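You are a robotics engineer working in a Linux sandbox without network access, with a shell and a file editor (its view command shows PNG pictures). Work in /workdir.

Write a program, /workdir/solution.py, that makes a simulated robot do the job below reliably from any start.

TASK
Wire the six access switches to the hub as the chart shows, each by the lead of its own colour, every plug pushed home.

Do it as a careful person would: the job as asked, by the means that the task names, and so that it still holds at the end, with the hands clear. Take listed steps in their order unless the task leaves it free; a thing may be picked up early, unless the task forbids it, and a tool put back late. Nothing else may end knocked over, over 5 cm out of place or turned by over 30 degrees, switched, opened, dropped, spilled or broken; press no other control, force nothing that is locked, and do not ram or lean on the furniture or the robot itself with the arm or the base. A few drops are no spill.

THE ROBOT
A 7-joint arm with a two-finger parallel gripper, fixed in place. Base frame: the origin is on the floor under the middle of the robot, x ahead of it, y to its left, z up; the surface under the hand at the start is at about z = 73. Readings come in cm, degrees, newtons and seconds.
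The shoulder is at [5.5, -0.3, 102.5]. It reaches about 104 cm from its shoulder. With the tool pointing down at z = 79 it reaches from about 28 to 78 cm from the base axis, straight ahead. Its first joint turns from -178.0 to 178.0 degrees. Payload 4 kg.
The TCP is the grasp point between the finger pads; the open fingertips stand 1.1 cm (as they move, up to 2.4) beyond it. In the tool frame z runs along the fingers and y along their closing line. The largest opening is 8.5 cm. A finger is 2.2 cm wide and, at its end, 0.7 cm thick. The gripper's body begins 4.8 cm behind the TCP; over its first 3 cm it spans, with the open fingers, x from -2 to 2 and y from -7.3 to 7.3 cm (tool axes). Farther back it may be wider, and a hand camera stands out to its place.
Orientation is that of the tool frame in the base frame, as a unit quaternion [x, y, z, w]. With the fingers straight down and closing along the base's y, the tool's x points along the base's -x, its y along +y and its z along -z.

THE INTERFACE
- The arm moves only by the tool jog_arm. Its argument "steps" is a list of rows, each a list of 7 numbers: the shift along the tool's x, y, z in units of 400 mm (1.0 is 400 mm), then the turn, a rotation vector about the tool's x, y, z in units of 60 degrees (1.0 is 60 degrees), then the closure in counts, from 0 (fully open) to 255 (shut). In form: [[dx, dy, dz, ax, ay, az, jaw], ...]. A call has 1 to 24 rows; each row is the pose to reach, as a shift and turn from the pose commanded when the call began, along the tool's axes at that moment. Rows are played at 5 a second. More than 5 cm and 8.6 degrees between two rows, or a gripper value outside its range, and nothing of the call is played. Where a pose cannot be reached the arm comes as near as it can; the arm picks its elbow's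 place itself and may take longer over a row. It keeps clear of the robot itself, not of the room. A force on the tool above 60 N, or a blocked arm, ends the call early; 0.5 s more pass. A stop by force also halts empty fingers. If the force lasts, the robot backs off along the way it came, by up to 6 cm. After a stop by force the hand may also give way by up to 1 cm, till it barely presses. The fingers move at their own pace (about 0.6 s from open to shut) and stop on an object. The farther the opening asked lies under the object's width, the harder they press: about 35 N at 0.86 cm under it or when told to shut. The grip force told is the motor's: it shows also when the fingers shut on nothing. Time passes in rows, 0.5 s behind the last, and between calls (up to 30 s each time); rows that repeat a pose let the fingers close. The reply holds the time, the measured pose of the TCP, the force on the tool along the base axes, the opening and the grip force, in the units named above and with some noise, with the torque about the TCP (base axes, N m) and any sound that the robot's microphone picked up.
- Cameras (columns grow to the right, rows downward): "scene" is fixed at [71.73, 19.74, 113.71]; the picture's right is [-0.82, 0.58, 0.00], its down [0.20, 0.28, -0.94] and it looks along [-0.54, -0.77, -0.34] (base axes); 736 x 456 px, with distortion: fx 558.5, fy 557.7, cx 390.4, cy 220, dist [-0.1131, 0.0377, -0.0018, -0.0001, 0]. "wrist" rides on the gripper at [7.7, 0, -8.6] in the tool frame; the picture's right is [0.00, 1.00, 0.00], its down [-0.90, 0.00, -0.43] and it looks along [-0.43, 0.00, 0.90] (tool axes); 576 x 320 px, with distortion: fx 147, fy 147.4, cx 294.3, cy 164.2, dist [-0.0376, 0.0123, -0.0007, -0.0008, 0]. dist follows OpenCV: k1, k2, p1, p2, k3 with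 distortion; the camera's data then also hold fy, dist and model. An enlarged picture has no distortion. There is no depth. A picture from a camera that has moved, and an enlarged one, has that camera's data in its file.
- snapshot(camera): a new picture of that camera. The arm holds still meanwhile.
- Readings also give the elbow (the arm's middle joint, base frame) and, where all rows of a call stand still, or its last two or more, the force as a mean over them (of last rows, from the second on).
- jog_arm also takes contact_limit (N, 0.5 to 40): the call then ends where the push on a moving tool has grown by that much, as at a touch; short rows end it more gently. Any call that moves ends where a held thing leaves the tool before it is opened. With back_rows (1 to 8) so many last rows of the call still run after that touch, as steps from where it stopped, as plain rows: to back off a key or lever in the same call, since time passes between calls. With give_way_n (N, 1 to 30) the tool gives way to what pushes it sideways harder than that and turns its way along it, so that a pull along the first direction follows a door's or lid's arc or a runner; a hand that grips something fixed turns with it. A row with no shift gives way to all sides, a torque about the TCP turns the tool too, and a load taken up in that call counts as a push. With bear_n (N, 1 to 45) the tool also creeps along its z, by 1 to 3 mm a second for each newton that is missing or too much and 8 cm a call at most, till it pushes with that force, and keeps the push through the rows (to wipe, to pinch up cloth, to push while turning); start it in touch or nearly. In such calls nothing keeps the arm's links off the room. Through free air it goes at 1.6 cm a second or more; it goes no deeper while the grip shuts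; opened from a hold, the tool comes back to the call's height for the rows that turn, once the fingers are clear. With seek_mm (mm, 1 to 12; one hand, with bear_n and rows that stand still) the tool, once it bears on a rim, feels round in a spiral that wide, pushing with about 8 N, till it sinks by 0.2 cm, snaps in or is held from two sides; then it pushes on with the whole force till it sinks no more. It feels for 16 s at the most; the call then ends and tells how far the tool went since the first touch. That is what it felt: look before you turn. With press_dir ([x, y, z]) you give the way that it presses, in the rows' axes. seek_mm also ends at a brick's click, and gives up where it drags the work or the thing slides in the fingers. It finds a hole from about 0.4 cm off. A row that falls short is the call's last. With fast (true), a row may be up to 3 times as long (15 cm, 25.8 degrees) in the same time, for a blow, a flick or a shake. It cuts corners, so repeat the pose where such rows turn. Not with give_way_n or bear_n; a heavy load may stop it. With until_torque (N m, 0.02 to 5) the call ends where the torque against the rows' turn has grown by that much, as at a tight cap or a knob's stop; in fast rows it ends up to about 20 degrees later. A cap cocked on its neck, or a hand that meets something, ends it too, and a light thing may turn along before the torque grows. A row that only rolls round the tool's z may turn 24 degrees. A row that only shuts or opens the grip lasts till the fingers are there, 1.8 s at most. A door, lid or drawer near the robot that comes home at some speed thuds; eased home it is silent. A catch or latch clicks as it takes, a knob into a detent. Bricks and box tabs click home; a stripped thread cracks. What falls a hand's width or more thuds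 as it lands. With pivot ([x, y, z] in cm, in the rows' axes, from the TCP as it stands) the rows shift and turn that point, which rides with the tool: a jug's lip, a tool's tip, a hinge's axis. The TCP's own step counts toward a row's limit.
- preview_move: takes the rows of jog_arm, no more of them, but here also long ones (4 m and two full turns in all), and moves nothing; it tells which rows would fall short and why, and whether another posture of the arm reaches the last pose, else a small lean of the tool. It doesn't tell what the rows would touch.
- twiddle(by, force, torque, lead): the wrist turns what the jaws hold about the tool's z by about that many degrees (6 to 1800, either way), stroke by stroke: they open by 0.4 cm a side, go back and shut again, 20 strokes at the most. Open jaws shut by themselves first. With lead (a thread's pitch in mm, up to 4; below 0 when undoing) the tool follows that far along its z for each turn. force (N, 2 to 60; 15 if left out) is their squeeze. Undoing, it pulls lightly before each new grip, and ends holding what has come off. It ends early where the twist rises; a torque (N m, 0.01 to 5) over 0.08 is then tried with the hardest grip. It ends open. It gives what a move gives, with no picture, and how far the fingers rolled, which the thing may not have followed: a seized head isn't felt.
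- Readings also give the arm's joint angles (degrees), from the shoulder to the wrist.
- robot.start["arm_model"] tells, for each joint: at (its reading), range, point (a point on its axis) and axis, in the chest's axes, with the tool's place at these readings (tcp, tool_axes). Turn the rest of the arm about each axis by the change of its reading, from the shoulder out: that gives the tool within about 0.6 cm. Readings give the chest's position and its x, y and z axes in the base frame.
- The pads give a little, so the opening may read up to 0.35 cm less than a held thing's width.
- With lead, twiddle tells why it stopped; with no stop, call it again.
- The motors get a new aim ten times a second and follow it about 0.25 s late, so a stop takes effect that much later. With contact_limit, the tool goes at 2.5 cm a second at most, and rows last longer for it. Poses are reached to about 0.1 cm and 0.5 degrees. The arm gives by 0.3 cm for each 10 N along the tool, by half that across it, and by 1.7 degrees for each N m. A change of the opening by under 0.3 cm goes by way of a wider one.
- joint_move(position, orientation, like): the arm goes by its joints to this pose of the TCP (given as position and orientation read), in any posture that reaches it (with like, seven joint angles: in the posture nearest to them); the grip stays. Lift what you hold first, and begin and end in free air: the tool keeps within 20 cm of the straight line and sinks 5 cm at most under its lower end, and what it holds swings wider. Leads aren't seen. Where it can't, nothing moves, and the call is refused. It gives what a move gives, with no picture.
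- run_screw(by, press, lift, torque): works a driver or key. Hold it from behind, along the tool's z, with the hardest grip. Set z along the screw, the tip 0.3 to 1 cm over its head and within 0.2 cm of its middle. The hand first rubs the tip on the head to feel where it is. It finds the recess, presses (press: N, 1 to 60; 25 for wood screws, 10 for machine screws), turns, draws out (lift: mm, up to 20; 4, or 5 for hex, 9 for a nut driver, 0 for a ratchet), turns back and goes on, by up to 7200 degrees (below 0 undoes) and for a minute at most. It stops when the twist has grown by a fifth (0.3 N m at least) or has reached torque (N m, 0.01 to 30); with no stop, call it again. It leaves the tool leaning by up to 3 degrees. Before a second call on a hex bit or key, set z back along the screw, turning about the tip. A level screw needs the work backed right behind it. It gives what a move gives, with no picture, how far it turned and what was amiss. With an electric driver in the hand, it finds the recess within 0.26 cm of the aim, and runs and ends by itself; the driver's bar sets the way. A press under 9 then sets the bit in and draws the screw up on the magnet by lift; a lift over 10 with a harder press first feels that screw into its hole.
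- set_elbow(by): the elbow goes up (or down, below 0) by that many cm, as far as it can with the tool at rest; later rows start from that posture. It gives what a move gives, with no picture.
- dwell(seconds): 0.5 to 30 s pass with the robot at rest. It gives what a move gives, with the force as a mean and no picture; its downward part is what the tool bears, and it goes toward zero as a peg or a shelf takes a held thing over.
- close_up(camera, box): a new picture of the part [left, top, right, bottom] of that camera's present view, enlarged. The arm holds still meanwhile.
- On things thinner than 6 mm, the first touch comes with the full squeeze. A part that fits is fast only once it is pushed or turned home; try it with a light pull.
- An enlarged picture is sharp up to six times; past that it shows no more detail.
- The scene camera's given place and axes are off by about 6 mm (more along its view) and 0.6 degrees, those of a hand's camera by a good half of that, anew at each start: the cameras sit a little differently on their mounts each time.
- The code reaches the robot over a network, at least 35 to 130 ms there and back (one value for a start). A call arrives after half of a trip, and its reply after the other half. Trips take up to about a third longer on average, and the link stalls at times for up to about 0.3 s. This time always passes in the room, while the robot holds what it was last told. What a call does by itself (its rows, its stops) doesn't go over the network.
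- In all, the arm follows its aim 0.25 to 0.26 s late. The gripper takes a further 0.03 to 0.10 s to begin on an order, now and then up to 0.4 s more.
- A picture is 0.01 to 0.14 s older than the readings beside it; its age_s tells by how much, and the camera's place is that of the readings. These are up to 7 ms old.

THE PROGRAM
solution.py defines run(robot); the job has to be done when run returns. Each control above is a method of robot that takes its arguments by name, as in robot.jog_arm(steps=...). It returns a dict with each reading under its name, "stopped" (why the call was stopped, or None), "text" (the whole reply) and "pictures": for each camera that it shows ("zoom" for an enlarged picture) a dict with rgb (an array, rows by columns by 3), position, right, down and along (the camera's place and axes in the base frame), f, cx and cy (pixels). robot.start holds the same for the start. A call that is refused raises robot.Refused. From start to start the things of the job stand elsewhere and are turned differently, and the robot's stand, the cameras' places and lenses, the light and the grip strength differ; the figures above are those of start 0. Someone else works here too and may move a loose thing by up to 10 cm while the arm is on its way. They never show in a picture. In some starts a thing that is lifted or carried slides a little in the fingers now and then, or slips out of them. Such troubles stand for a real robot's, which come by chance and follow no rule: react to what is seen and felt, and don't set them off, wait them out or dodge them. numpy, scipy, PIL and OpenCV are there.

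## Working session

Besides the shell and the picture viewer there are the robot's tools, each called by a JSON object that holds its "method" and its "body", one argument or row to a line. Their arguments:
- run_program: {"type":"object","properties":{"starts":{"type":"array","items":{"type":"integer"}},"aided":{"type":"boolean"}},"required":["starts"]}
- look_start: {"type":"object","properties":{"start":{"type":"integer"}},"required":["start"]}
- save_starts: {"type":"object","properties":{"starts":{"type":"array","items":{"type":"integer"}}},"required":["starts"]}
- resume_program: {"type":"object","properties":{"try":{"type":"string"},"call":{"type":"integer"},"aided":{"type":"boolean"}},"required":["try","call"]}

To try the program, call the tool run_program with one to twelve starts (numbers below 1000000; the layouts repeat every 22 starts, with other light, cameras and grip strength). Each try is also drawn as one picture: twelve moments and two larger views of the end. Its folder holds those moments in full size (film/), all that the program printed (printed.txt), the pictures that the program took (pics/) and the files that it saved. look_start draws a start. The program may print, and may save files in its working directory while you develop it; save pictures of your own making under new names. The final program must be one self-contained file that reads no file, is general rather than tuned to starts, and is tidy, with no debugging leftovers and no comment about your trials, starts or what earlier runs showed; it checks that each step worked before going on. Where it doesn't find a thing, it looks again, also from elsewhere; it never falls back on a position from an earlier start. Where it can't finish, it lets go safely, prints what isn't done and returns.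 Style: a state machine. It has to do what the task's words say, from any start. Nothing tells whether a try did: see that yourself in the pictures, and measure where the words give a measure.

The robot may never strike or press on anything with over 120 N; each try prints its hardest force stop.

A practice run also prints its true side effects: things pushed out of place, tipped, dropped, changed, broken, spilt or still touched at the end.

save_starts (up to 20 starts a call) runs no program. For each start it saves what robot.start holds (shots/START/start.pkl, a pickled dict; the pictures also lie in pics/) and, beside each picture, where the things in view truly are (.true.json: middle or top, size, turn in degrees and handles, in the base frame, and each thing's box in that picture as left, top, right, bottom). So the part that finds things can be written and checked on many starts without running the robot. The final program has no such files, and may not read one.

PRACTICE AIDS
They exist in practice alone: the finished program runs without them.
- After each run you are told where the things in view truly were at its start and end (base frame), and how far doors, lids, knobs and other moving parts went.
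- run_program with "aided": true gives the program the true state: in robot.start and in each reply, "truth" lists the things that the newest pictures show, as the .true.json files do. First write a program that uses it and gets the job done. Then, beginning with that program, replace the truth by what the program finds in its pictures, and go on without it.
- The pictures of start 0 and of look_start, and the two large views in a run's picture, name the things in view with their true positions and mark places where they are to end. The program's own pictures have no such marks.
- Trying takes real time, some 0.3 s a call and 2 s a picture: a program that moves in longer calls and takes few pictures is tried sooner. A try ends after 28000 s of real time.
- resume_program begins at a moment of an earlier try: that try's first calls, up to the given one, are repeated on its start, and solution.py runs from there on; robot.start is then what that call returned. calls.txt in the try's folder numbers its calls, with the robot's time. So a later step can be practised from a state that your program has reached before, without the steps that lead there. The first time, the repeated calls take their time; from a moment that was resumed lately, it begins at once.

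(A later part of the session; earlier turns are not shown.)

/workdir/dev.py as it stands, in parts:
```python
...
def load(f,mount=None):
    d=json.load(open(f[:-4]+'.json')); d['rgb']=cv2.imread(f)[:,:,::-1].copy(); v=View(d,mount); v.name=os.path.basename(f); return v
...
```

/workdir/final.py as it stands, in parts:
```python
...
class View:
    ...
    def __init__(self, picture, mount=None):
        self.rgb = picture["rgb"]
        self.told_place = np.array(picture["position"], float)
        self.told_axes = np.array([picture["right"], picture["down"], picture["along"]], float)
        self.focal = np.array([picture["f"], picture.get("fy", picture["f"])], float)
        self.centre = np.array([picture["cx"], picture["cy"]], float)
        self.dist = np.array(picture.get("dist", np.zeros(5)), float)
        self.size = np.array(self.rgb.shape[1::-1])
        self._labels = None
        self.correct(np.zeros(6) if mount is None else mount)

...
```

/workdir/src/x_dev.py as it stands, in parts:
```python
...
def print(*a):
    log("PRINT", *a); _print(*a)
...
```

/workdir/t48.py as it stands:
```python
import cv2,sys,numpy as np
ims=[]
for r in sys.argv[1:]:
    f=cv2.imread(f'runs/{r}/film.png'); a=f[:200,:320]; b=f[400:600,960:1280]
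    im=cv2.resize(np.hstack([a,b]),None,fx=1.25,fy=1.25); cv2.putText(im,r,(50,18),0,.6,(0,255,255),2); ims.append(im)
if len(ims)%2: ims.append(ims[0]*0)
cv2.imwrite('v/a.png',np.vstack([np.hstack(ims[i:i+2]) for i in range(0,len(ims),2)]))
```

{"method": "run_program", "body": {
  "starts": [600,601,602,603,604,605,606,607,608,609,610,611]
}}

```text
start 600: the program ran to its end; ended at 1052 s after 844 calls; force stops 0; side effects: none; picture: runs/050_start600/film.png
truly, at the start (base frame, cm): red lead middle [49.8, -32.8, 73.5]; red plug middle [50.4, -9.5, 73.5], turned -174.0 degrees; red plug middle [46.8, -55.9, 73.5], turned -14.0 degrees; yellow lead middle [62.8, -25.5, 73.3]; yellow plug middle [59.8, -2.3, 73.5], turned 8.0 degrees; yellow plug middle [65.6, -48.6, 73.5], turned -173.0 degrees; green lead middle [42.4, -26.3, 73.3]; green plug middle [41.5, -3.0, 73.5], turned 15.0 degrees; green plug middle [43.3, -49.6, 73.5], turned 165.0 degrees; blue lead middle [49.5, -44.2, 73.3]; blue plug middle [51.9, -21.0, 73.5], turned 141.0 degrees; blue plug middle [46.8, -67.4, 73.5], turned 3.0 degrees; orange lead middle [47.8, -24.8, 73.3]; orange plug middle [48.9, -1.6, 73.5], turned -1.0 degrees; orange plug middle [47.4, -48.0, 73.5], turned 177.0 degrees; purple lead middle [56.4, -41.5, 73.3]
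truly, at the end (base frame, cm): red lead middle [31.0, -13.7, 83.9]; red plug middle [37.5, -1.0, 76.2], turned 82.0 degrees; red plug middle [35.0, -26.9, 76.8], turned 94.0 degrees; yellow lead middle [33.1, -22.1, 86.4]; yellow plug middle [37.5, -8.5, 76.2], turned -170.0 degrees; yellow plug middle [35.0, -33.7, 76.8], turned 47.0 degrees; green lead middle [33.7, -21.9, 87.7]; green plug middle [37.5, -16.0, 76.2], turned 169.0 degrees; green plug middle [35.0, -23.5, 76.7], turned -169.0 degrees; blue lead middle [31.0, -38.7, 86.1]; blue plug middle [35.0, -30.3, 76.8], turned 137.0 degrees; blue plug middle [37.5, -48.0, 76.2], turned 30.0 degrees; orange lead middle [30.3, -47.2, 85.6]; orange plug middle [35.0, -40.5, 76.8], turned 104.0 degrees; orange plug middle [37.5, -55.5, 76.2], turned 44.0 degrees; purple lead middle [32.3, -49.1, 85.1]
All six leads are plugged in.

start 601: the program ran to its end; ended at 1343 s after 1068 calls; force stops 0; side effects: none; picture: runs/050_start601/film.png
truly, at the start (base frame, cm): red lead middle [36.5, -49.4, 73.4]; red plug middle [51.3, -31.6, 73.5], turned 140.0 degrees; red plug middle [25.0, -69.5, 73.5], turned -23.0 degrees; yellow lead middle [48.3, -63.1, 73.3]; yellow plug middle [65.4, -47.2, 73.5], turned -47.0 degrees; yellow plug middle [31.2, -78.9, 73.5], turned 132.0 degrees; green lead middle [25.6, -60.1, 73.3]; green plug middle [40.3, -42.0, 73.5], turned -39.0 degrees; green plug middle [10.7, -78.2, 73.5], turned 140.0 degrees; blue lead middle [31.3, -64.2, 73.3]; blue plug middle [47.0, -46.9, 73.5], turned 61.0 degrees; blue plug middle [15.7, -81.5, 73.5], turned -31.0 degrees; orange lead middle [32.9, -56.7, 73.3]; orange plug middle [49.4, -40.3, 73.5],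 turned 132.0 degrees; orange plug middle [16.4, -73.0, 73.5], turned 138.0 degrees; purple lead middle [38.0, -60.9, 73.3]
truly, at the end (base frame, cm): red lead middle [32.9, -32.5, 84.5]; red plug middle [47.0, -27.2, 76.2], turned 60.0 degrees; red plug middle [27.0, -43.8, 76.8], turned 94.0 degrees; yellow lead middle [29.5, -41.1, 82.5]; yellow plug middle [41.7, -32.5, 76.2], turned 91.0 degrees; yellow plug middle [22.2, -48.6, 76.8], turned 38.0 degrees; green lead middle [27.1, -43.2, 80.0]; green plug middle [36.4, -37.8, 76.2], turned -177.0 degrees; green plug middle [29.4, -41.4, 76.8], turned -10.0 degrees; blue lead middle [14.8, -48.2, 84.1]; blue plug middle [24.6, -46.2, 76.8], turned 76.0 degrees; blue plug middle [13.8, -60.4, 76.2], turned 7.0 degrees; orange lead middle [14.6, -55.7, 80.8]; orange plug middle [17.4, -53.4, 76.8], turned 65.0 degrees; orange plug middle [8.5, -65.8, 76.2], turned 13.0 degrees; purple lead middle [10.4, -60.4, 79.8]
All six leads are plugged in.
The plug in hub socket 2 is not seen to be home.
The plug in hub socket 3 is not seen to be home.

start 602: the program ran to its end; ended at 1058 s after 815 calls; force stops 0; side effects: none; picture: runs/050_start602/film.png
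truly, at the start (base frame, cm): red lead middle [23.4, -56.0, 73.5]; red plug middle [39.6, -39.6, 73.5], turned 148.0 degrees; red plug middle [4.6, -69.5, 73.5], turned -50.0 degrees; yellow lead middle [37.5, -58.3, 73.3]; yellow plug middle [53.5, -41.3, 73.5], turned -43.0 degrees; yellow plug middle [21.4, -75.2, 73.5], turned 136.0 degrees; green lead middle [19.7, -49.4, 73.3]; green plug middle [36.2, -32.8, 73.5], turned -35.0 degrees; green plug middle [3.2, -65.9, 73.5], turned 121.0 degrees; blue lead middle [17.8, -64.1, 73.3]; blue plug middle [34.8, -48.0, 73.5], turned -46.0 degrees; blue plug middle [0.7, -80.0, 73.5], turned 133.0 degrees; orange lead middle [27.4, -46.1, 73.3]; orange plug middle [45.2, -31.1, 73.5], turned -42.0 degrees; orange plug middle [10.6, -62.1, 73.5], turned 139.0 degrees; purple lead middle [27.3, -61.4, 73.3]
truly, at the end (base frame, cm): red lead middle [22.6, -29.3, 85.3]; red plug middle [36.4, -23.7, 76.2], turned 128.0 degrees; red plug middle [16.3, -40.2, 76.8], turned 5.0 degrees; yellow lead middle [21.2, -39.0, 81.2]; yellow plug middle [31.1, -29.0, 76.2], turned 141.0 degrees; yellow plug middle [11.6, -45.1, 76.8], turned 11.0 degrees; green lead middle [16.9, -40.2, 79.7]; green plug middle [25.8, -34.3, 76.2], turned 147.0 degrees; green plug middle [18.8, -37.8, 76.8], turned 7.0 degrees; blue lead middle [5.2, -45.8, 86.3]; blue plug middle [13.9, -42.6, 76.8], turned 74.0 degrees; blue plug middle [3.2, -56.9, 76.2], turned -15.0 degrees; orange lead middle [-1.4, -50.8, 85.0]; orange plug middle [6.7, -49.8, 76.8], turned 83.0 degrees; orange plug middle [-2.1, -62.2, 76.2], turned 4.0 degrees; purple lead middle [1.8, -55.7, 82.1]
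All six leads are plugged in.

start 603: the program ran to its end; ended at 5362 s after 3609 calls; force stops 0; side effects: none; picture: runs/050_start603/film.png
truly, at the start (base frame, cm): red lead middle [57.6, -27.4, 73.3]; red plug middle [58.1, -4.1, 73.5], turned 161.0 degrees; red plug middle [56.4, -50.8, 73.5], turned 7.0 degrees; yellow lead middle [65.4, -36.1, 73.3]; yellow plug middle [64.6, -12.8, 73.5], turned 3.0 degrees; yellow plug middle [64.5, -59.3, 73.5], turned 180.0 degrees; green lead middle [47.0, -34.4, 73.4]; green plug middle [46.2, -11.1, 73.5], turned 6.0 degrees; green plug middle [47.0, -57.7, 73.5], turned -179.0 degrees; blue lead middle [56.6, -44.0, 73.4]; blue plug middle [67.9, -24.5, 73.6], turned -53.0 degrees; blue plug middle [52.1, -66.6, 73.5], turned 173.0 degrees; orange lead middle [48.4, -26.1, 73.3]; orange plug middle [49.7, -2.8, 73.5], turned -3.0 degrees; orange plug middle [46.0, -49.3, 73.6], turned 174.0 degrees; purple lead middle [66.8, -28.8, 73.3]
truly, at the end (base frame, cm): red lead middle [41.2, -18.4, 79.4]; red plug middle [42.5, -1.0, 76.2], turned -180.0 degrees; red plug middle [40.0, -26.9, 76.9], turned 29.0 degrees; yellow lead middle [46.8, -23.8, 76.4]; yellow plug middle [42.5, -8.5, 76.2], turned -154.0 degrees; yellow plug middle [54.9, -34.7, 73.6], turned 86.0 degrees; green lead middle [44.5, -29.0, 76.6]; green plug middle [42.5, -16.0, 76.2], turned -143.0 degrees; green plug middle [51.6, -41.4, 73.6], turned -21.0 degrees; blue lead middle [39.7, -38.8, 79.2]; blue plug middle [40.0, -30.3, 76.8], turned -30.0 degrees; blue plug middle [42.5, -48.0, 76.2], turned 42.0 degrees; orange lead middle [40.6, -43.1, 78.4]; orange plug middle [40.0, -40.5, 76.8], turned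 -43.0 degrees; orange plug middle [42.5, -55.5, 76.2], turned -143.0 degrees; purple lead middle [36.4, -49.1, 83.6]
red lead: there is no way to stand over its socket
blue lead: there is no room for the fingers
blue lead: there is no room for the fingers
blue lead: the fingers missed the cable
green lead: there is no way to stand over its socket
green lead: there is no room for the fingers
green lead: there is no way to stand over its socket
green lead: there is no way to stand over its socket
blue lead: there is no way to stand over its socket
blue lead: the fingers did not shut on the plug alone
green lead: the plug did not go in
green lead: there is no way to stand over its socket
yellow lead: something is in the fingers' way
blue lead: the plug did not go in
blue lead: there is no way to stand over its socket
yellow lead: the fingers did not shut on the plug alone
green lead: the plug did not go in
yellow lead: there is no way to stand over its socket
green lead: there is no way to stand over its socket
yellow lead: the plug did not go in
yellow lead: the plug did not go in
green lead: there is no way to stand over its socket
Not done: no plug in hub socket 1, hub socket 4.

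start 604: the program ran to its end; ended at 1034 s after 814 calls; force stops 0; side effects: none; picture: runs/050_start604/film.png
truly, at the start (base frame, cm): red lead middle [40.2, -45.0, 73.3]; red plug middle [56.4, -28.1, 73.5], turned 85.0 degrees; red plug middle [24.0, -61.8, 73.5], turned 118.0 degrees; yellow lead middle [48.0, -52.4, 73.3]; yellow plug middle [66.0, -37.5, 73.5], turned -50.0 degrees; yellow plug middle [30.0, -67.3, 73.5], turned 129.0 degrees; green lead middle [30.6, -43.2, 73.3]; green plug middle [47.3, -26.9, 73.5], turned -20.0 degrees; green plug middle [13.8, -59.4, 73.5], turned 90.0 degrees; blue lead middle [31.6, -54.5, 73.4]; blue plug middle [38.8, -33.0, 73.6], turned -19.0 degrees; blue plug middle [17.4, -72.5, 73.5], turned 134.0 degrees; orange lead middle [32.8, -46.6, 73.3]; orange plug middle [48.8, -29.6, 73.5], turned 128.0 degrees; orange plug middle [16.8, -63.6, 73.5], turned 121.0 degrees; purple lead middle [40.9, -50.6, 73.3]
truly, at the end (base frame, cm): red lead middle [33.5, -26.3, 85.6]; red plug middle [47.0, -20.1, 76.2], turned 107.0 degrees; red plug middle [27.0, -36.7, 76.8], turned 42.0 degrees; yellow lead middle [28.8, -32.1, 86.0]; yellow plug middle [41.7, -25.4, 76.2], turned 120.0 degrees; yellow plug middle [22.2, -41.5, 76.8], turned 31.0 degrees; green lead middle [28.5, -30.2, 86.8]; green plug middle [36.4, -30.7, 76.2], turned 166.0 degrees; green plug middle [29.4, -34.3, 76.8], turned -11.0 degrees; blue lead middle [16.2, -41.8, 85.8]; blue plug middle [24.6, -39.1, 76.8], turned 46.0 degrees; blue plug middle [13.8, -53.4, 76.2], turned -14.0 degrees; orange lead middle [10.1, -47.3, 85.6]; orange plug middle [17.3, -46.3, 76.8], turned 51.0 degrees; orange plug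 middle [8.5, -58.7, 76.2], turned -6.0 degrees; purple lead middle [12.3, -52.3, 81.4]
All six leads are plugged in.

start 605: the program ran to its end; ended at 1312 s after 1030 calls; force stops 0; side effects: none; picture: runs/050_start605/film.png
truly, at the start (base frame, cm): red lead middle [40.7, -46.7, 73.3]; red plug middle [57.2, -30.2, 73.5], turned 46.0 degrees; red plug middle [24.1, -63.1, 73.5], turned 123.0 degrees; yellow lead middle [45.1, -67.7, 73.3]; yellow plug middle [61.6, -51.1, 73.5], turned -44.0 degrees; yellow plug middle [28.6, -84.2, 73.5], turned 134.0 degrees; green lead middle [36.4, -52.9, 73.3]; green plug middle [52.6, -36.2, 73.5], turned -36.0 degrees; green plug middle [20.1, -69.6, 73.5], turned 122.0 degrees; blue lead middle [47.1, -56.6, 73.3]; blue plug middle [63.6, -40.1, 73.5], turned 132.0 degrees; blue plug middle [30.5, -73.0, 73.5], turned -49.0 degrees; orange lead middle [41.9, -52.9, 73.3]; orange plug middle [58.9, -36.9, 73.5], turned -7.0 degrees; orange plug middle [24.9, -69.0, 73.5], turned 128.0 degrees; purple lead middle [39.2, -65.1, 73.4]
truly, at the end (base frame, cm): red lead middle [39.7, -32.9, 84.5]; red plug middle [54.1, -27.2, 76.2], turned 80.0 degrees; red plug middle [34.0, -43.8, 76.8], turned 71.0 degrees; yellow lead middle [36.4, -36.3, 84.4]; yellow plug middle [48.8, -32.5, 76.2], turned 84.0 degrees; yellow plug middle [29.2, -48.6, 76.8], turned 55.0 degrees; green lead middle [36.3, -45.0, 80.3]; green plug middle [43.5, -37.8, 76.2], turned -164.0 degrees; green plug middle [36.4, -41.4, 76.8], turned 63.0 degrees; blue lead middle [26.3, -49.1, 79.3]; blue plug middle [31.6, -46.2, 76.8], turned 53.0 degrees; blue plug middle [20.9, -60.5, 76.2], turned 23.0 degrees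; orange lead middle [16.3, -55.5, 86.1]; orange plug middle [24.4, -53.4, 76.8], turned 89.0 degrees; orange plug middle [15.6, -65.8, 76.2], turned 24.0 degrees; purple lead middle [16.0, -58.3, 85.9]
green lead: the plug did not go in
All six leads are plugged in.

start 606: the program ran to its end; ended at 1642 s after 1263 calls; force stops 0; side effects: none; picture: runs/050_start606/film.png
truly, at the start (base frame, cm): red lead middle [51.9, -28.3, 73.7]; red plug middle [45.8, -5.8, 73.6], turned 20.0 degrees; red plug middle [55.4, -51.3, 73.5], turned -170.0 degrees; yellow lead middle [61.9, -18.3, 73.3]; yellow plug middle [62.6, 5.1, 73.5], turned -1.0 degrees; yellow plug middle [61.2, -41.6, 73.5], turned 178.0 degrees; green lead middle [42.7, -30.3, 73.3]; green plug middle [43.0, -7.0, 73.5], turned 15.0 degrees; green plug middle [42.4, -53.7, 73.5], turned 156.0 degrees; blue lead middle [48.8, -38.7, 73.3]; blue plug middle [53.3, -15.9, 73.5], turned 9.0 degrees; blue plug middle [44.3, -61.6, 73.5], turned 77.0 degrees; orange lead middle [49.0, -20.5, 73.5]; orange plug middle [49.4, 2.5, 73.5], turned 171.0 degrees; orange plug middle [55.0, -42.8, 73.5], turned 20.0 degrees; purple lead middle [56.9, -19.2, 73.3]
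truly, at the end (base frame, cm): red lead middle [35.7, -10.9, 81.4]; red plug middle [37.5, 4.0, 76.2], turned 21.0 degrees; red plug middle [35.0, -21.9, 76.8], turned -119.0 degrees; yellow lead middle [33.8, -17.2, 86.7]; yellow plug middle [37.5, -3.5, 76.2], turned -176.0 degrees; yellow plug middle [35.0, -28.7, 76.8], turned 63.0 degrees; green lead middle [30.5, -17.3, 85.3]; green plug middle [37.5, -11.0, 76.2], turned -178.0 degrees; green plug middle [35.0, -18.5, 76.8], turned 67.0 degrees; blue lead middle [38.1, -32.5, 77.3]; blue plug middle [35.0, -25.3, 76.8], turned 174.0 degrees; blue plug middle [37.5, -43.0, 76.2], turned 22.0 degrees; orange lead middle [35.9, -36.6, 79.0]; orange plug middle [35.0, -35.5, 76.8], turned 40.0 degrees; orange plug middle [37.5, -50.5, 76.2], turned 43.0 degrees; purple lead middle [31.2, -43.7, 83.5]
purple lead: the plug did not go in
All six leads are plugged in.
The plug in hub socket 4 is not seen to be home.

start 607: the program ran to its end; ended at 1252 s after 1053 calls; force stops 0; side effects: none; picture: runs/050_start607/film.png
truly, at the start (base frame, cm): red lead middle [52.0, -46.8, 73.5]; red plug middle [57.1, -30.3, 73.5], turned 140.0 degrees; red plug middle [60.8, -44.5, 73.5], turned 158.0 degrees; yellow lead middle [41.2, -66.6, 73.3]; yellow plug middle [56.5, -49.0, 73.5], turned -40.0 degrees; yellow plug middle [25.9, -84.2, 73.5], turned 139.0 degrees; green lead middle [29.6, -53.8, 73.3]; green plug middle [46.1, -37.3, 73.5], turned -48.0 degrees; green plug middle [14.1, -71.2, 73.5], turned 142.0 degrees; blue lead middle [29.2, -64.4, 73.3]; blue plug middle [45.9, -48.1, 73.6], turned -35.0 degrees; blue plug middle [12.1, -80.3, 73.5], turned 121.0 degrees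; orange lead middle [38.9, -52.0, 73.4]; orange plug middle [51.8, -33.1, 73.5], turned 129.0 degrees; orange plug middle [33.4, -73.9, 73.6], turned -51.0 degrees; purple lead middle [38.5, -61.7, 73.3]
truly, at the end (base frame, cm): red lead middle [33.2, -32.3, 84.8]; red plug middle [47.0, -27.2, 76.2], turned 73.0 degrees; red plug middle [27.0, -43.8, 76.8], turned 36.0 degrees; yellow lead middle [28.5, -38.7, 85.2]; yellow plug middle [41.7, -32.5, 76.2], turned 20.0 degrees; yellow plug middle [22.1, -48.6, 76.8], turned 103.0 degrees; green lead middle [27.3, -43.1, 79.7]; green plug middle [36.4, -37.8, 76.2], turned -176.0 degrees; green plug middle [29.4, -41.4, 76.8], turned -18.0 degrees; blue lead middle [14.3, -49.2, 84.8]; blue plug middle [24.6, -46.2, 76.8], turned 139.0 degrees; blue plug middle [13.8, -60.5, 76.2], turned 16.0 degrees; orange lead middle [8.8, -55.0, 85.2]; orange plug middle [17.4, -53.4, 76.8], turned 91.0 degrees; orange plug middle [8.5, -65.8, 76.2], turned 14.0 degrees; purple lead middle [7.9, -58.2, 85.1]
All six leads are plugged in.
The plug in hub socket 2 is not seen to be home.

start 608: the program ran to its end; ended at 1221 s after 983 calls; force stops 0; side effects: none; picture: runs/050_start608/film.png
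truly, at the start (base frame, cm): red lead middle [28.1, -52.0, 73.3]; red plug middle [45.0, -36.0, 73.5], turned 33.0 degrees; red plug middle [11.1, -68.0, 73.5], turned 123.0 degrees; yellow lead middle [24.7, -68.6, 73.3]; yellow plug middle [41.6, -52.4, 73.5], turned -46.0 degrees; yellow plug middle [7.8, -84.6, 73.5], turned 133.0 degrees; green lead middle [16.8, -55.1, 73.3]; green plug middle [31.2, -36.7, 73.5], turned -23.0 degrees; green plug middle [2.6, -73.5, 73.5], turned 35.0 degrees; blue lead middle [20.6, -61.9, 73.3]; blue plug middle [37.0, -45.3, 73.5], turned 61.0 degrees; blue plug middle [4.1, -78.4, 73.5], turned -34.0 degrees; orange lead middle [28.8, -47.3, 73.5]; orange plug middle [44.0, -29.9, 73.5], turned -46.0 degrees; orange plug middle [19.5, -68.0, 73.5], turned 172.0 degrees; purple lead middle [28.4, -60.7, 73.3]
truly, at the end (base frame, cm): red lead middle [23.7, -30.8, 86.5]; red plug middle [36.4, -23.7, 76.2], turned 123.0 degrees; red plug middle [16.3, -40.2, 76.8], turned 4.0 degrees; yellow lead middle [22.3, -38.6, 79.6]; yellow plug middle [31.1, -29.0, 76.2], turned 151.0 degrees; yellow plug middle [11.6, -45.1, 76.8], turned 5.0 degrees; green lead middle [18.5, -40.9, 79.4]; green plug middle [25.8, -34.3, 76.2], turned 147.0 degrees; green plug middle [18.7, -37.8, 76.8], turned -8.0 degrees; blue lead middle [5.4, -44.3, 84.7]; blue plug middle [13.9, -42.6, 76.8], turned 73.0 degrees; blue plug middle [3.2, -56.9, 76.2], turned -4.0 degrees; orange lead middle [2.0, -51.7, 79.7]; orange plug middle [6.8, -49.9, 76.8], turned 46.0 degrees; orange plug middle [-2.1, -62.2, 76.2], turned 8.0 degrees; purple lead middle [-3.2, -53.2, 82.4]
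purple lead: there is no room for the fingers
All six leads are plugged in.

start 609: the program ran to its end; ended at 1700 s after 1189 calls; force stops 0; side effects: none; picture: runs/050_start609/film.png
truly, at the start (base frame, cm): red lead middle [38.7, -20.3, 74.3]; red plug middle [55.7, -31.0, 73.5], turned -86.0 degrees; red plug middle [30.4, -2.2, 68.8], turned 51.0 degrees; yellow lead middle [28.1, -62.2, 73.3]; yellow plug middle [45.6, -46.8, 73.5], turned -48.0 degrees; yellow plug middle [10.5, -77.5, 73.5], turned 131.0 degrees; green lead middle [18.3, -46.3, 74.6]; green plug middle [14.5, -26.6, 73.9], turned 32.0 degrees; green plug middle [7.4, -65.0, 73.5], turned 138.0 degrees; blue lead middle [26.6, -55.4, 73.3]; blue plug middle [38.9, -36.1, 73.5], turned 156.0 degrees; blue plug middle [10.6, -72.3, 73.5], turned 90.0 degrees; orange lead middle [31.7, -38.5, 73.3]; orange plug middle [46.5, -20.5, 73.5], turned 131.0 degrees; orange plug middle [16.9, -56.5, 73.5], turned 129.0 degrees; purple lead middle [32.7, -47.1, 73.5]
truly, at the end (base frame, cm): red lead middle [29.3, -23.2, 80.1]; red plug middle [43.5, -16.6, 76.2], turned 151.0 degrees; red plug middle [23.4, -33.2, 76.8], turned -121.0 degrees; yellow lead middle [25.7, -28.7, 86.5]; yellow plug middle [38.2, -21.9, 76.2], turned 126.0 degrees; yellow plug middle [18.6, -38.0, 76.8], turned 48.0 degrees; green lead middle [25.8, -29.4, 79.7]; green plug middle [32.9, -27.2, 76.2], turned 14.0 degrees; green plug middle [25.8, -30.8, 76.8], turned -89.0 degrees; blue lead middle [14.9, -44.2, 79.4]; blue plug middle [21.0, -35.6, 76.8], turned 140.0 degrees; blue plug middle [10.3, -49.9, 76.3], turned -22.0 degrees; orange lead middle [5.2, -42.8, 81.1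]; orange plug middle [13.8, -42.8, 76.8], turned 23.0 degrees; orange plug middle [5.0, -55.2, 76.2], turned 6.0 degrees; purple lead middle [10.9, -53.8, 78.1]
yellow lead: there is no room for the fingers
All six leads are plugged in.

start 610: the program ran to its end; ended at 1150 s after 882 calls; force stops 0; side effects: none; picture: runs/050_start610/film.png
truly, at the start (base frame, cm): red lead middle [49.9, -21.7, 73.3]; red plug middle [49.3, 1.6, 73.5], turned 147.0 degrees; red plug middle [50.4, -45.1, 73.5], turned 161.0 degrees; yellow lead middle [61.4, -32.9, 73.3]; yellow plug middle [59.6, -9.6, 73.5], turned 5.0 degrees; yellow plug middle [63.0, -56.1, 73.5], turned -176.0 degrees; green lead middle [43.8, -26.1, 73.3]; green plug middle [41.6, -2.8, 73.5], turned 16.0 degrees; green plug middle [46.2, -49.3, 73.5], turned -177.0 degrees; blue lead middle [53.4, -31.3, 73.3]; blue plug middle [53.9, -7.9, 73.5], turned 159.0 degrees; blue plug middle [52.9, -54.6, 73.5], turned 4.0 degrees; orange lead middle [47.1, -11.9, 73.3]; orange plug middle [48.7, 11.3, 73.5], turned 16.0 degrees; orange plug middle [46.8, -35.2, 73.5], turned -178.0 degrees; purple lead middle [56.7, -16.7, 73.3]
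truly, at the end (base frame, cm): red lead middle [33.7, -5.0, 86.7]; red plug middle [37.5, 9.0, 76.3], turned -178.0 degrees; red plug middle [35.0, -16.9, 76.8], turned 53.0 degrees; yellow lead middle [38.8, -11.5, 79.6]; yellow plug middle [37.5, 1.5, 76.2], turned 177.0 degrees; yellow plug middle [35.0, -23.7, 76.8], turned 60.0 degrees; green lead middle [37.1, -16.6, 79.3]; green plug middle [37.5, -6.0, 76.2], turned -178.0 degrees; green plug middle [35.0, -13.5, 76.8], turned 58.0 degrees; blue lead middle [31.4, -28.4, 86.5]; blue plug middle [35.0, -20.3, 76.8], turned 125.0 degrees; blue plug middle [37.5, -38.0, 76.2], turned 12.0 degrees; orange lead middle [30.3, -36.7, 85.4]; orange plug middle [35.0, -30.5, 76.8], turned 134.0 degrees; orange plug middle [37.5, -45.5, 76.2], turned 23.0 degrees; purple lead middle [35.6, -38.0, 82.1]
blue lead: there is no room for the fingers
All six leads are plugged in.

start 611: the program ran to its end; ended at 1240 s after 939 calls; force stops 0; side effects: none; picture: runs/050_start611/film.png
truly, at the start (base frame, cm): red lead middle [48.9, -16.8, 73.3]; red plug middle [50.6, 6.5, 73.5], turned 150.0 degrees; red plug middle [47.2, -40.1, 73.5], turned 144.0 degrees; yellow lead middle [60.4, -19.7, 73.3]; yellow plug middle [60.5, 3.7, 73.5], turned 0.0 degrees; yellow plug middle [60.2, -43.0, 73.5], turned 179.0 degrees; green lead middle [42.4, -22.1, 73.3]; green plug middle [42.7, 1.2, 73.5], turned 12.0 degrees; green plug middle [42.0, -45.5, 73.5], turned 161.0 degrees; blue lead middle [50.7, -25.0, 73.3]; blue plug middle [53.4, -1.8, 73.5], turned 101.0 degrees; blue plug middle [48.0, -48.2, 73.5], turned 4.0 degrees; orange lead middle [47.6, -4.6, 73.3]; orange plug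 middle [48.0, 18.7, 73.5], turned 165.0 degrees; orange plug middle [46.4, -27.9, 73.5], turned 163.0 degrees; purple lead middle [56.7, -26.7, 73.3]
truly, at the end (base frame, cm): red lead middle [34.0, 0.1, 86.8]; red plug middle [37.5, 14.0, 76.2], turned 178.0 degrees; red plug middle [35.0, -11.9, 76.8], turned 13.0 degrees; yellow lead middle [35.8, -8.1, 80.4]; yellow plug middle [37.5, 6.5, 76.2], turned -168.0 degrees; yellow plug middle [35.0, -18.7, 76.8], turned 47.0 degrees; green lead middle [33.7, -6.2, 88.2]; green plug middle [37.5, -1.0, 76.2], turned -171.0 degrees; green plug middle [35.0, -8.5, 76.8], turned 52.0 degrees; blue lead middle [31.1, -24.0, 86.4]; blue plug middle [35.0, -15.3, 76.8], turned 131.0 degrees; blue plug middle [37.5, -33.0, 76.2], turned 10.0 degrees; orange lead middle [31.1, -31.4, 86.2]; orange plug middle [35.0, -25.5, 76.8], turned 103.0 degrees; orange plug middle [37.5, -40.5, 76.2], turned 21.0 degrees; purple lead middle [32.8, -34.0, 85.7]
All six leads are plugged in.
```

```bash
cd /workdir; python3 t48.py 050_start{600,601,602,603,604,605,606,607,608,609,610,611}; ls runs/050_start603 runs/050_start603/film; ls runs/050_start603/pics | wc -l; ls runs/050_start601/pics | sort -n | tail -6; grep -o "purple plug[^;]*" runs/050_start6*/*.txt | head -3
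```

```text
runs/050_start603:
calls.txt
film
film.png
pics
printed.txt
solution.py

runs/050_start603/film:
00_0s.png
01_502s.png
02_1332s.png
03_2006s.png
04_2897s.png
05_3340s.png
06_3835s.png
07_4359s.png
08_4742s.png
09_4918s.png
10_5221s.png
11_5362s.png
2350
1117_zoom.json
1117_zoom.png
1118_zoom.json
1118_zoom.png
1119_zoom.json
1119_zoom.png
```

View /workdir/v/a.png

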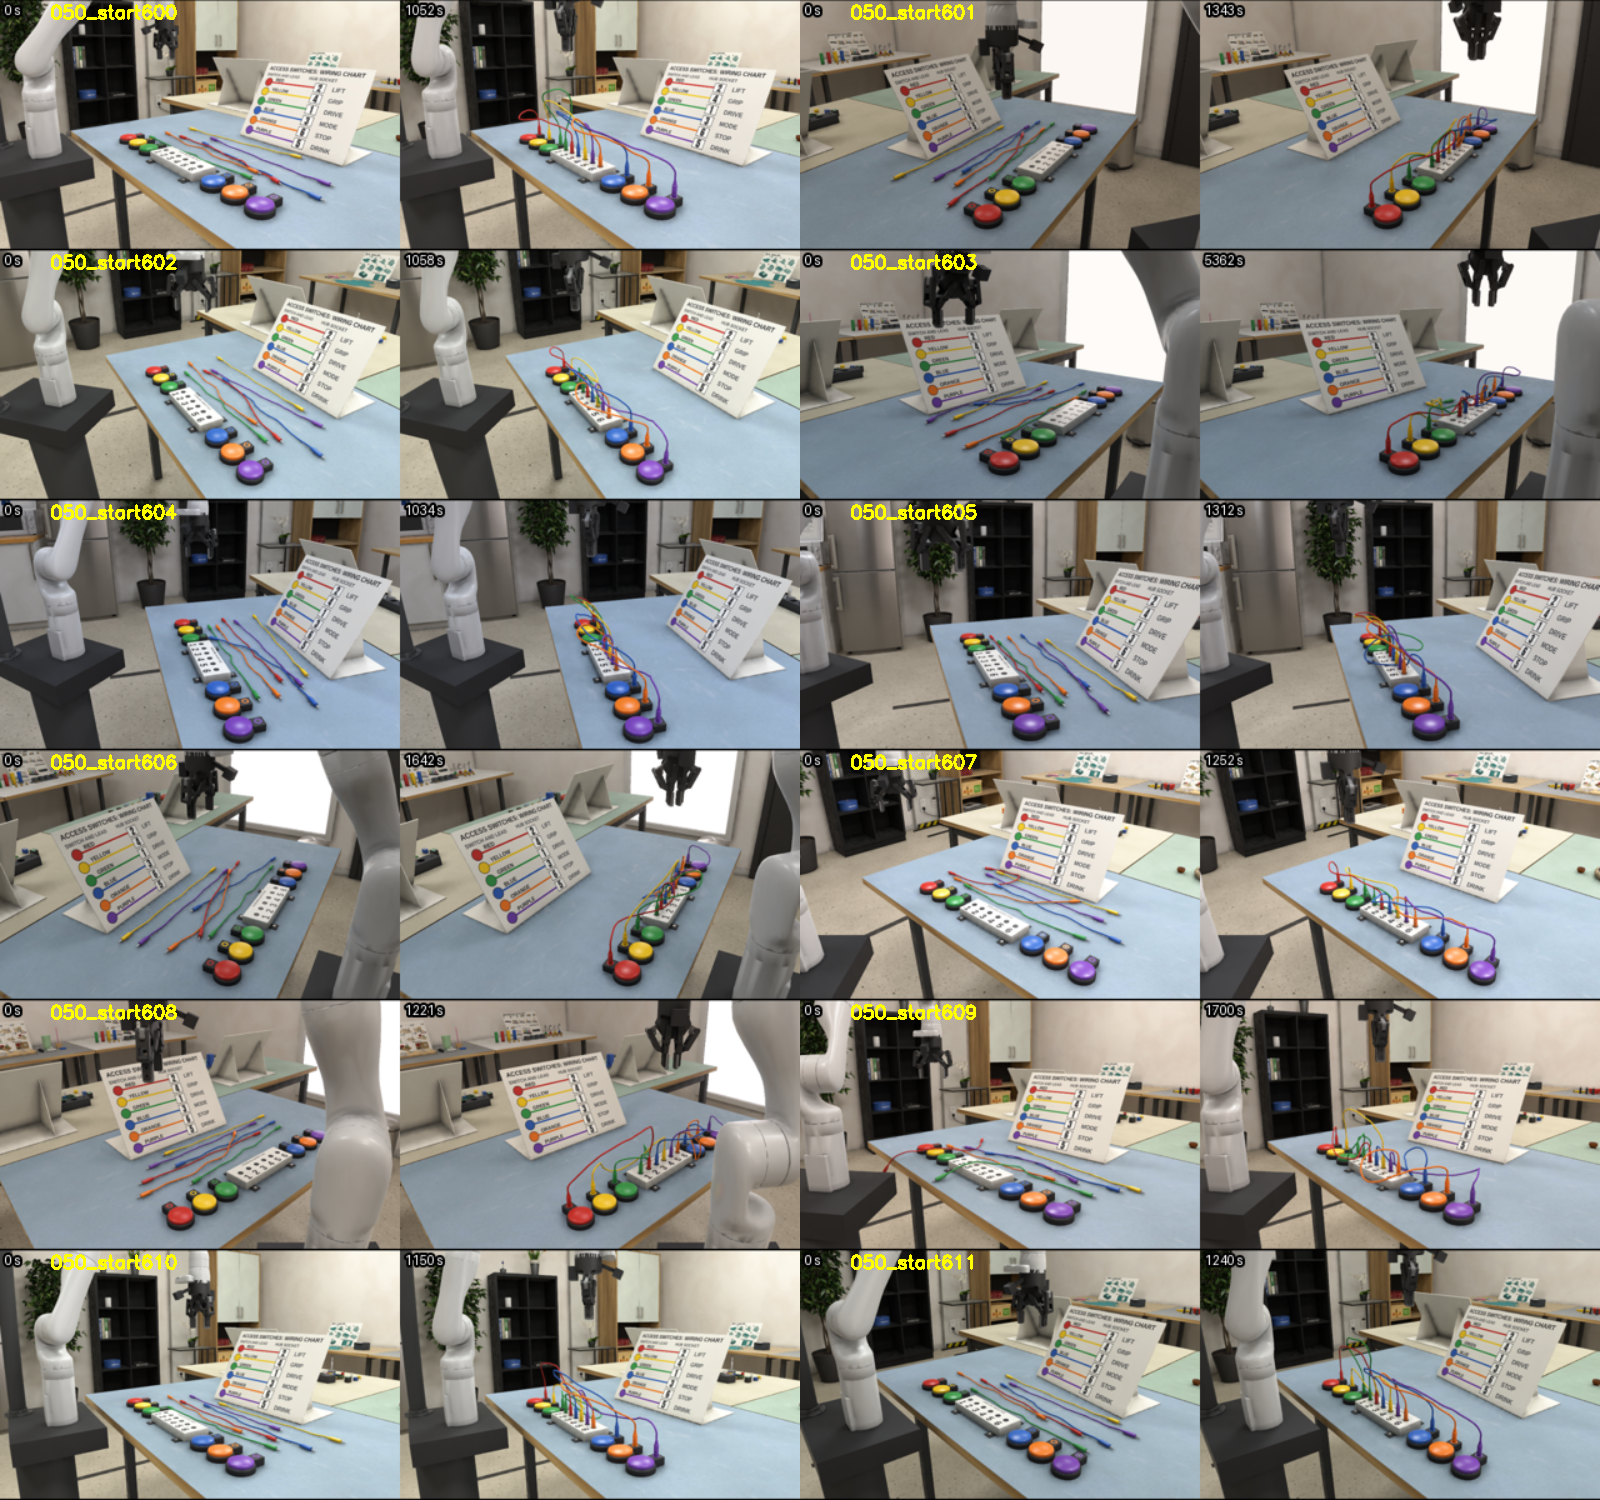

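View /workdir/runs/050_start603/film.png

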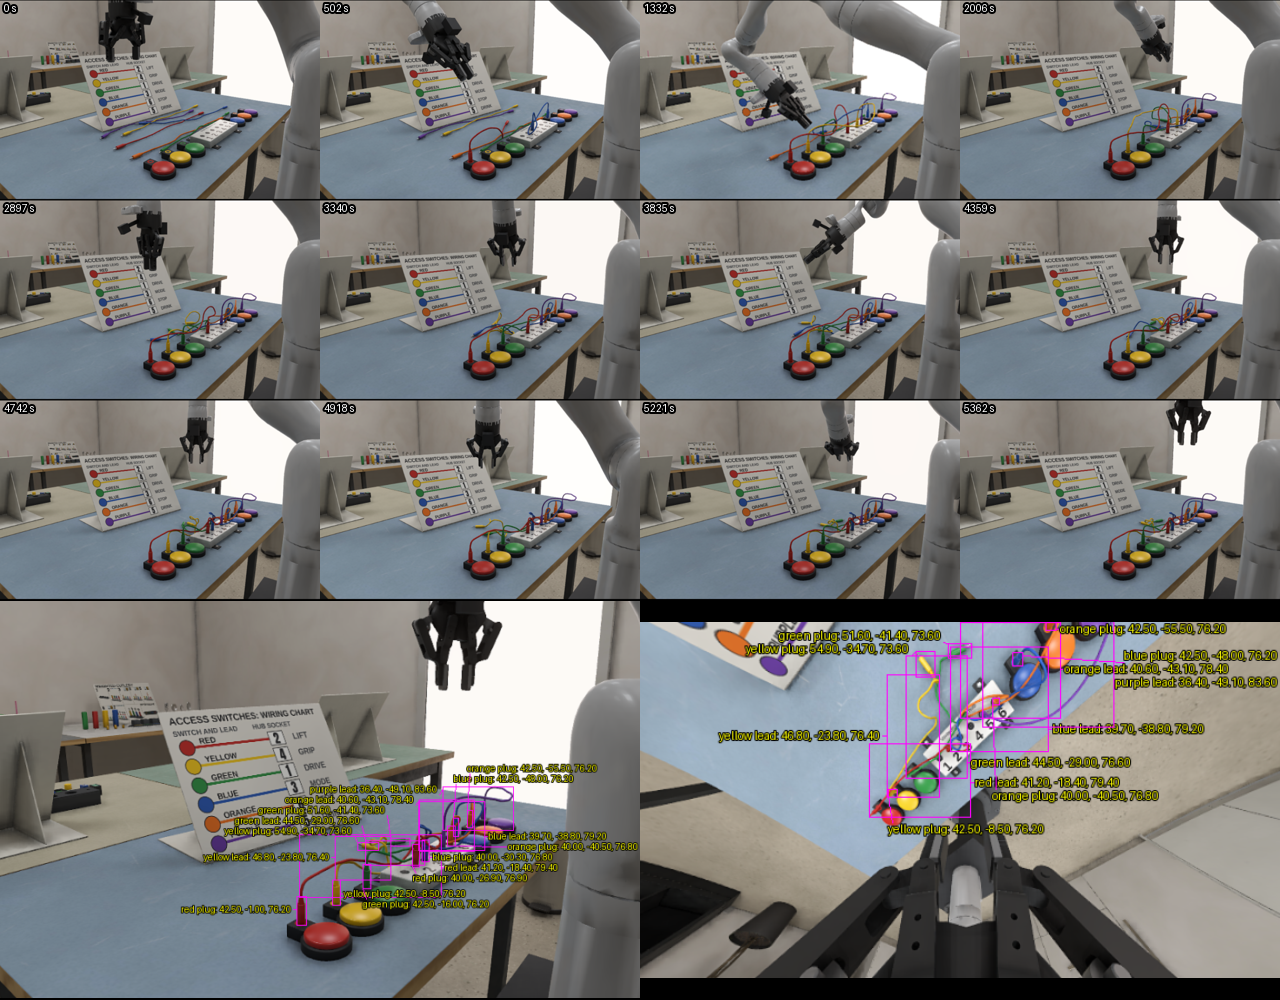

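```bash
cd /workdir; sed -n '/^def fit_plug/,/^def socket_is_bare/p' src/e_leads.py; cat > t49.py <<'E'
from dev import *
run=sys.argv[1]; fs=sorted(glob.glob(f'runs/{run}/pics/*.json'),key=lambda f:int(os.path.basename(f).split('_')[0]))
ims=[]
for f in fs:
    d=json.load(open(f))
    if 'zoom' in f and d['f']>600 and 0.05<(160-d['cy'])/d['f']<0.4 and abs(288-d['cx'])/d['f']<0.1 and d['position'][2]<104: ims.append(f)
print(len(ims))
lo,hi=int(sys.argv[2]),int(sys.argv[3]); out=[]
for f in ims[lo:hi]:
    im=cv2.imread(f[:-5]+'.png')[:,178:398].copy(); d=json.load(open(f)); cv2.putText(im,os.path.basename(f).split('_')[0]+' %.0f %.0f %.0f'%tuple(d['position']),(4,14),0,.5,(0,255,255),1); out.append(im)
while len(out)%8: out.append(out[0]*0)
cv2.imwrite('v/a.png',np.vstack([np.hstack(out[i:i+8]) for i in range(0,len(out),8)]))
E
python3 t49.py 050_start603 0 32; sed -n '40,135p' runs/050_start603/calls.txt | tr '\n' ';' | cut -c1-2500
```

```text
def fit_plug(views, plug, side, spread, searches, held=False):
    """Moves a plug till its outline lies on the edges in the views; its score is the share of the outline that fits.

    `spread` gives the likely errors: along the plug, across it and along `side`, then the tilts to those two.
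    """
    axes = np.array([plug.way, np.cross(side, plug.way), side])

    def moved(x):
        way = unit(plug.way + x[3:] @ axes[1:])
        return Plug(plug.colour, plug.middle + x[:3] @ axes + way * BARREL_LENGTH / 2, way)

    def misses(x):
        now = moved(x)
        return np.array([((view.project(plug_outline(now, view.place, held)[0]) - pixels) * across).sum(1) * found
                         for view, (pixels, across, found) in zip(views, edges)])

    x = np.zeros(5)
    for search in searches:
        edges = [outline_edges(view, moved(x), search, held) for view in views]
        x = least_squares(lambda x: np.r_[misses(x).ravel(), x / spread], x, loss="cauchy", f_scale=0.8,
                          x_scale=spread, ftol=1e-3).x
    allowed = max(1.2, (0.02 if held else 0.04) * max(view.scale(plug.face) for view in views))
    fits = (np.abs(misses(x)) < allowed) & np.array([found for _, _, found in edges])
    result = moved(x)
    result.score = np.mean([fits[:, part].mean() for part in HELD_PARTS]) if held else fits.mean()
    return result


def fit_loose_plug(views, plug):
    side = unit(np.cross(plug.way, UP + 0.01))
    return fit_plug(views, plug, side, np.array([1.0, 1.0, 1.0, 0.5, 0.5]), (0.35, 0.2, 0.15))


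def fit_held_plug(view, plug, side, steady):
    """The plug between the fingers, which close along `side`, or None.  It may have slid or turned since it was taken.

    The camera tells a turn less well than a slide, so for a `steady` plug a turn has to fit much better to be believed.
    """
    def doubt(other):
        return 0.08 * np.linalg.norm(other.at(-2.1) - plug.at(-2.1)) \
            + (0.05 if steady else 0.01) * angle_between(other.way, plug.way) ** 0.5

    spread, guesses = np.array([0.4, 0.06, 0.1, 0.02, 0.015]), []
    for slide, swing, aside in product(np.arange(-4, 5) * 0.3, np.arange(-3, 4) * 8, (0, 0.12, -0.12)):
        way = turn(side, swing) @ plug.way
        guesses.append(Plug(plug.colour, plug.at(-2.1) + (2.1 + slide) * way + aside * side, way))
    best, merit = None, 0.5
    for guess in sorted(guesses, key=doubt):
        if merit > 0.96 - doubt(guess):
            break
        found = fit_plug([view], guess, side, spread, (0.2, 0.1, 0.06, 0.05), held=True)
        if found.score - doubt(found) > merit:
            best, merit = found, found.score - doubt(found)
    return best


def socket_is_bare(views, socket):
84
40 48.2 s close_up;41 50.5 s joint_move;42 52.8 s joint_move;43 55.1 s joint_move;44 55.9 s jog_arm;45 56.1 s close_up;46 56.3 s close_up;47 58.7 s joint_move;48 61.1 s joint_move;49 63.6 s joint_move;50 64.7 s jog_arm;51 64.8 s close_up;52 64.9 s close_up;53 65.3 s snapshot;54 65.5 s close_up;55 68.1 s joint_move;56 70.5 s joint_move;57 72.9 s joint_move;58 75.3 s joint_move;59 77.7 s joint_move;60 80.1 s joint_move;61 80.3 s close_up;62 80.4 s close_up;63 80.6 s close_up;64 80.7 s close_up;65 80.9 s snapshot;66 83.1 s joint_move;67 85.2 s joint_move;68 85.3 s close_up;69 85.4 s close_up;70 85.6 s close_up;71 85.7 s close_up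;72 87.9 s joint_move;73 90.3 s joint_move;74 90.4 s close_up;75 90.6 s close_up;76 90.7 s close_up;77 90.9 s close_up;78 91.0 s close_up;79 91.1 s close_up;80 92.8 s joint_move;81 94.5 s joint_move;82 94.6 s close_up;83 94.7 s close_up;84 94.9 s close_up;85 95.0 s close_up;86 98.3 s jog_arm;87 100.7 s joint_move;88 103.0 s joint_move;89 105.4 s joint_move;90 107.8 s joint_move;91 110.1 s joint_move;92 112.5 s joint_move;93 113.5 s joint_move;94 113.6 s close_up;95 115.0 s jog_arm;96 115.2 s close_up;97 117.2 s jog_arm;98 118.2 s jog_arm;99 119.0 s jog_arm;100 120.8 s jog_arm;101 122.0 s jog_arm;102 123.7 s jog_arm;103 123.8 s close_up;104 125.3 s joint_move;105 127.7 s joint_move;106 130.3 s joint_move;107 132.8 s joint_move;108 135.3 s joint_move;109 137.8 s joint_move;110 138.8 s joint_move;111 138.9 s close_up;112 140.6 s jog_arm;113 141.4 s jog_arm;114 142.3 s jog_arm;115 143.1 s jog_arm;116 144.0 s jog_arm;117 144.8 s jog_arm;118 145.7 s jog_arm;119 146.5 s jog_arm;120 147.3 s jog_arm;121 148.2 s jog_arm;122 150.4 s jog_arm;123 152.6 s jog_arm;124 154.3 s jog_arm;125 155.5 s jog_arm;126 158.3 s jog_arm;127 165.7 s jog_arm;128 165.8 s snapshot;129 167.9 s joint_move;130 169.9 s joint_move;131 170.1 s close_up;132 170.2 s close_up;133 170.3 s close_up;134 170.4 s close_up;135 172.1 s joint_move;
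```

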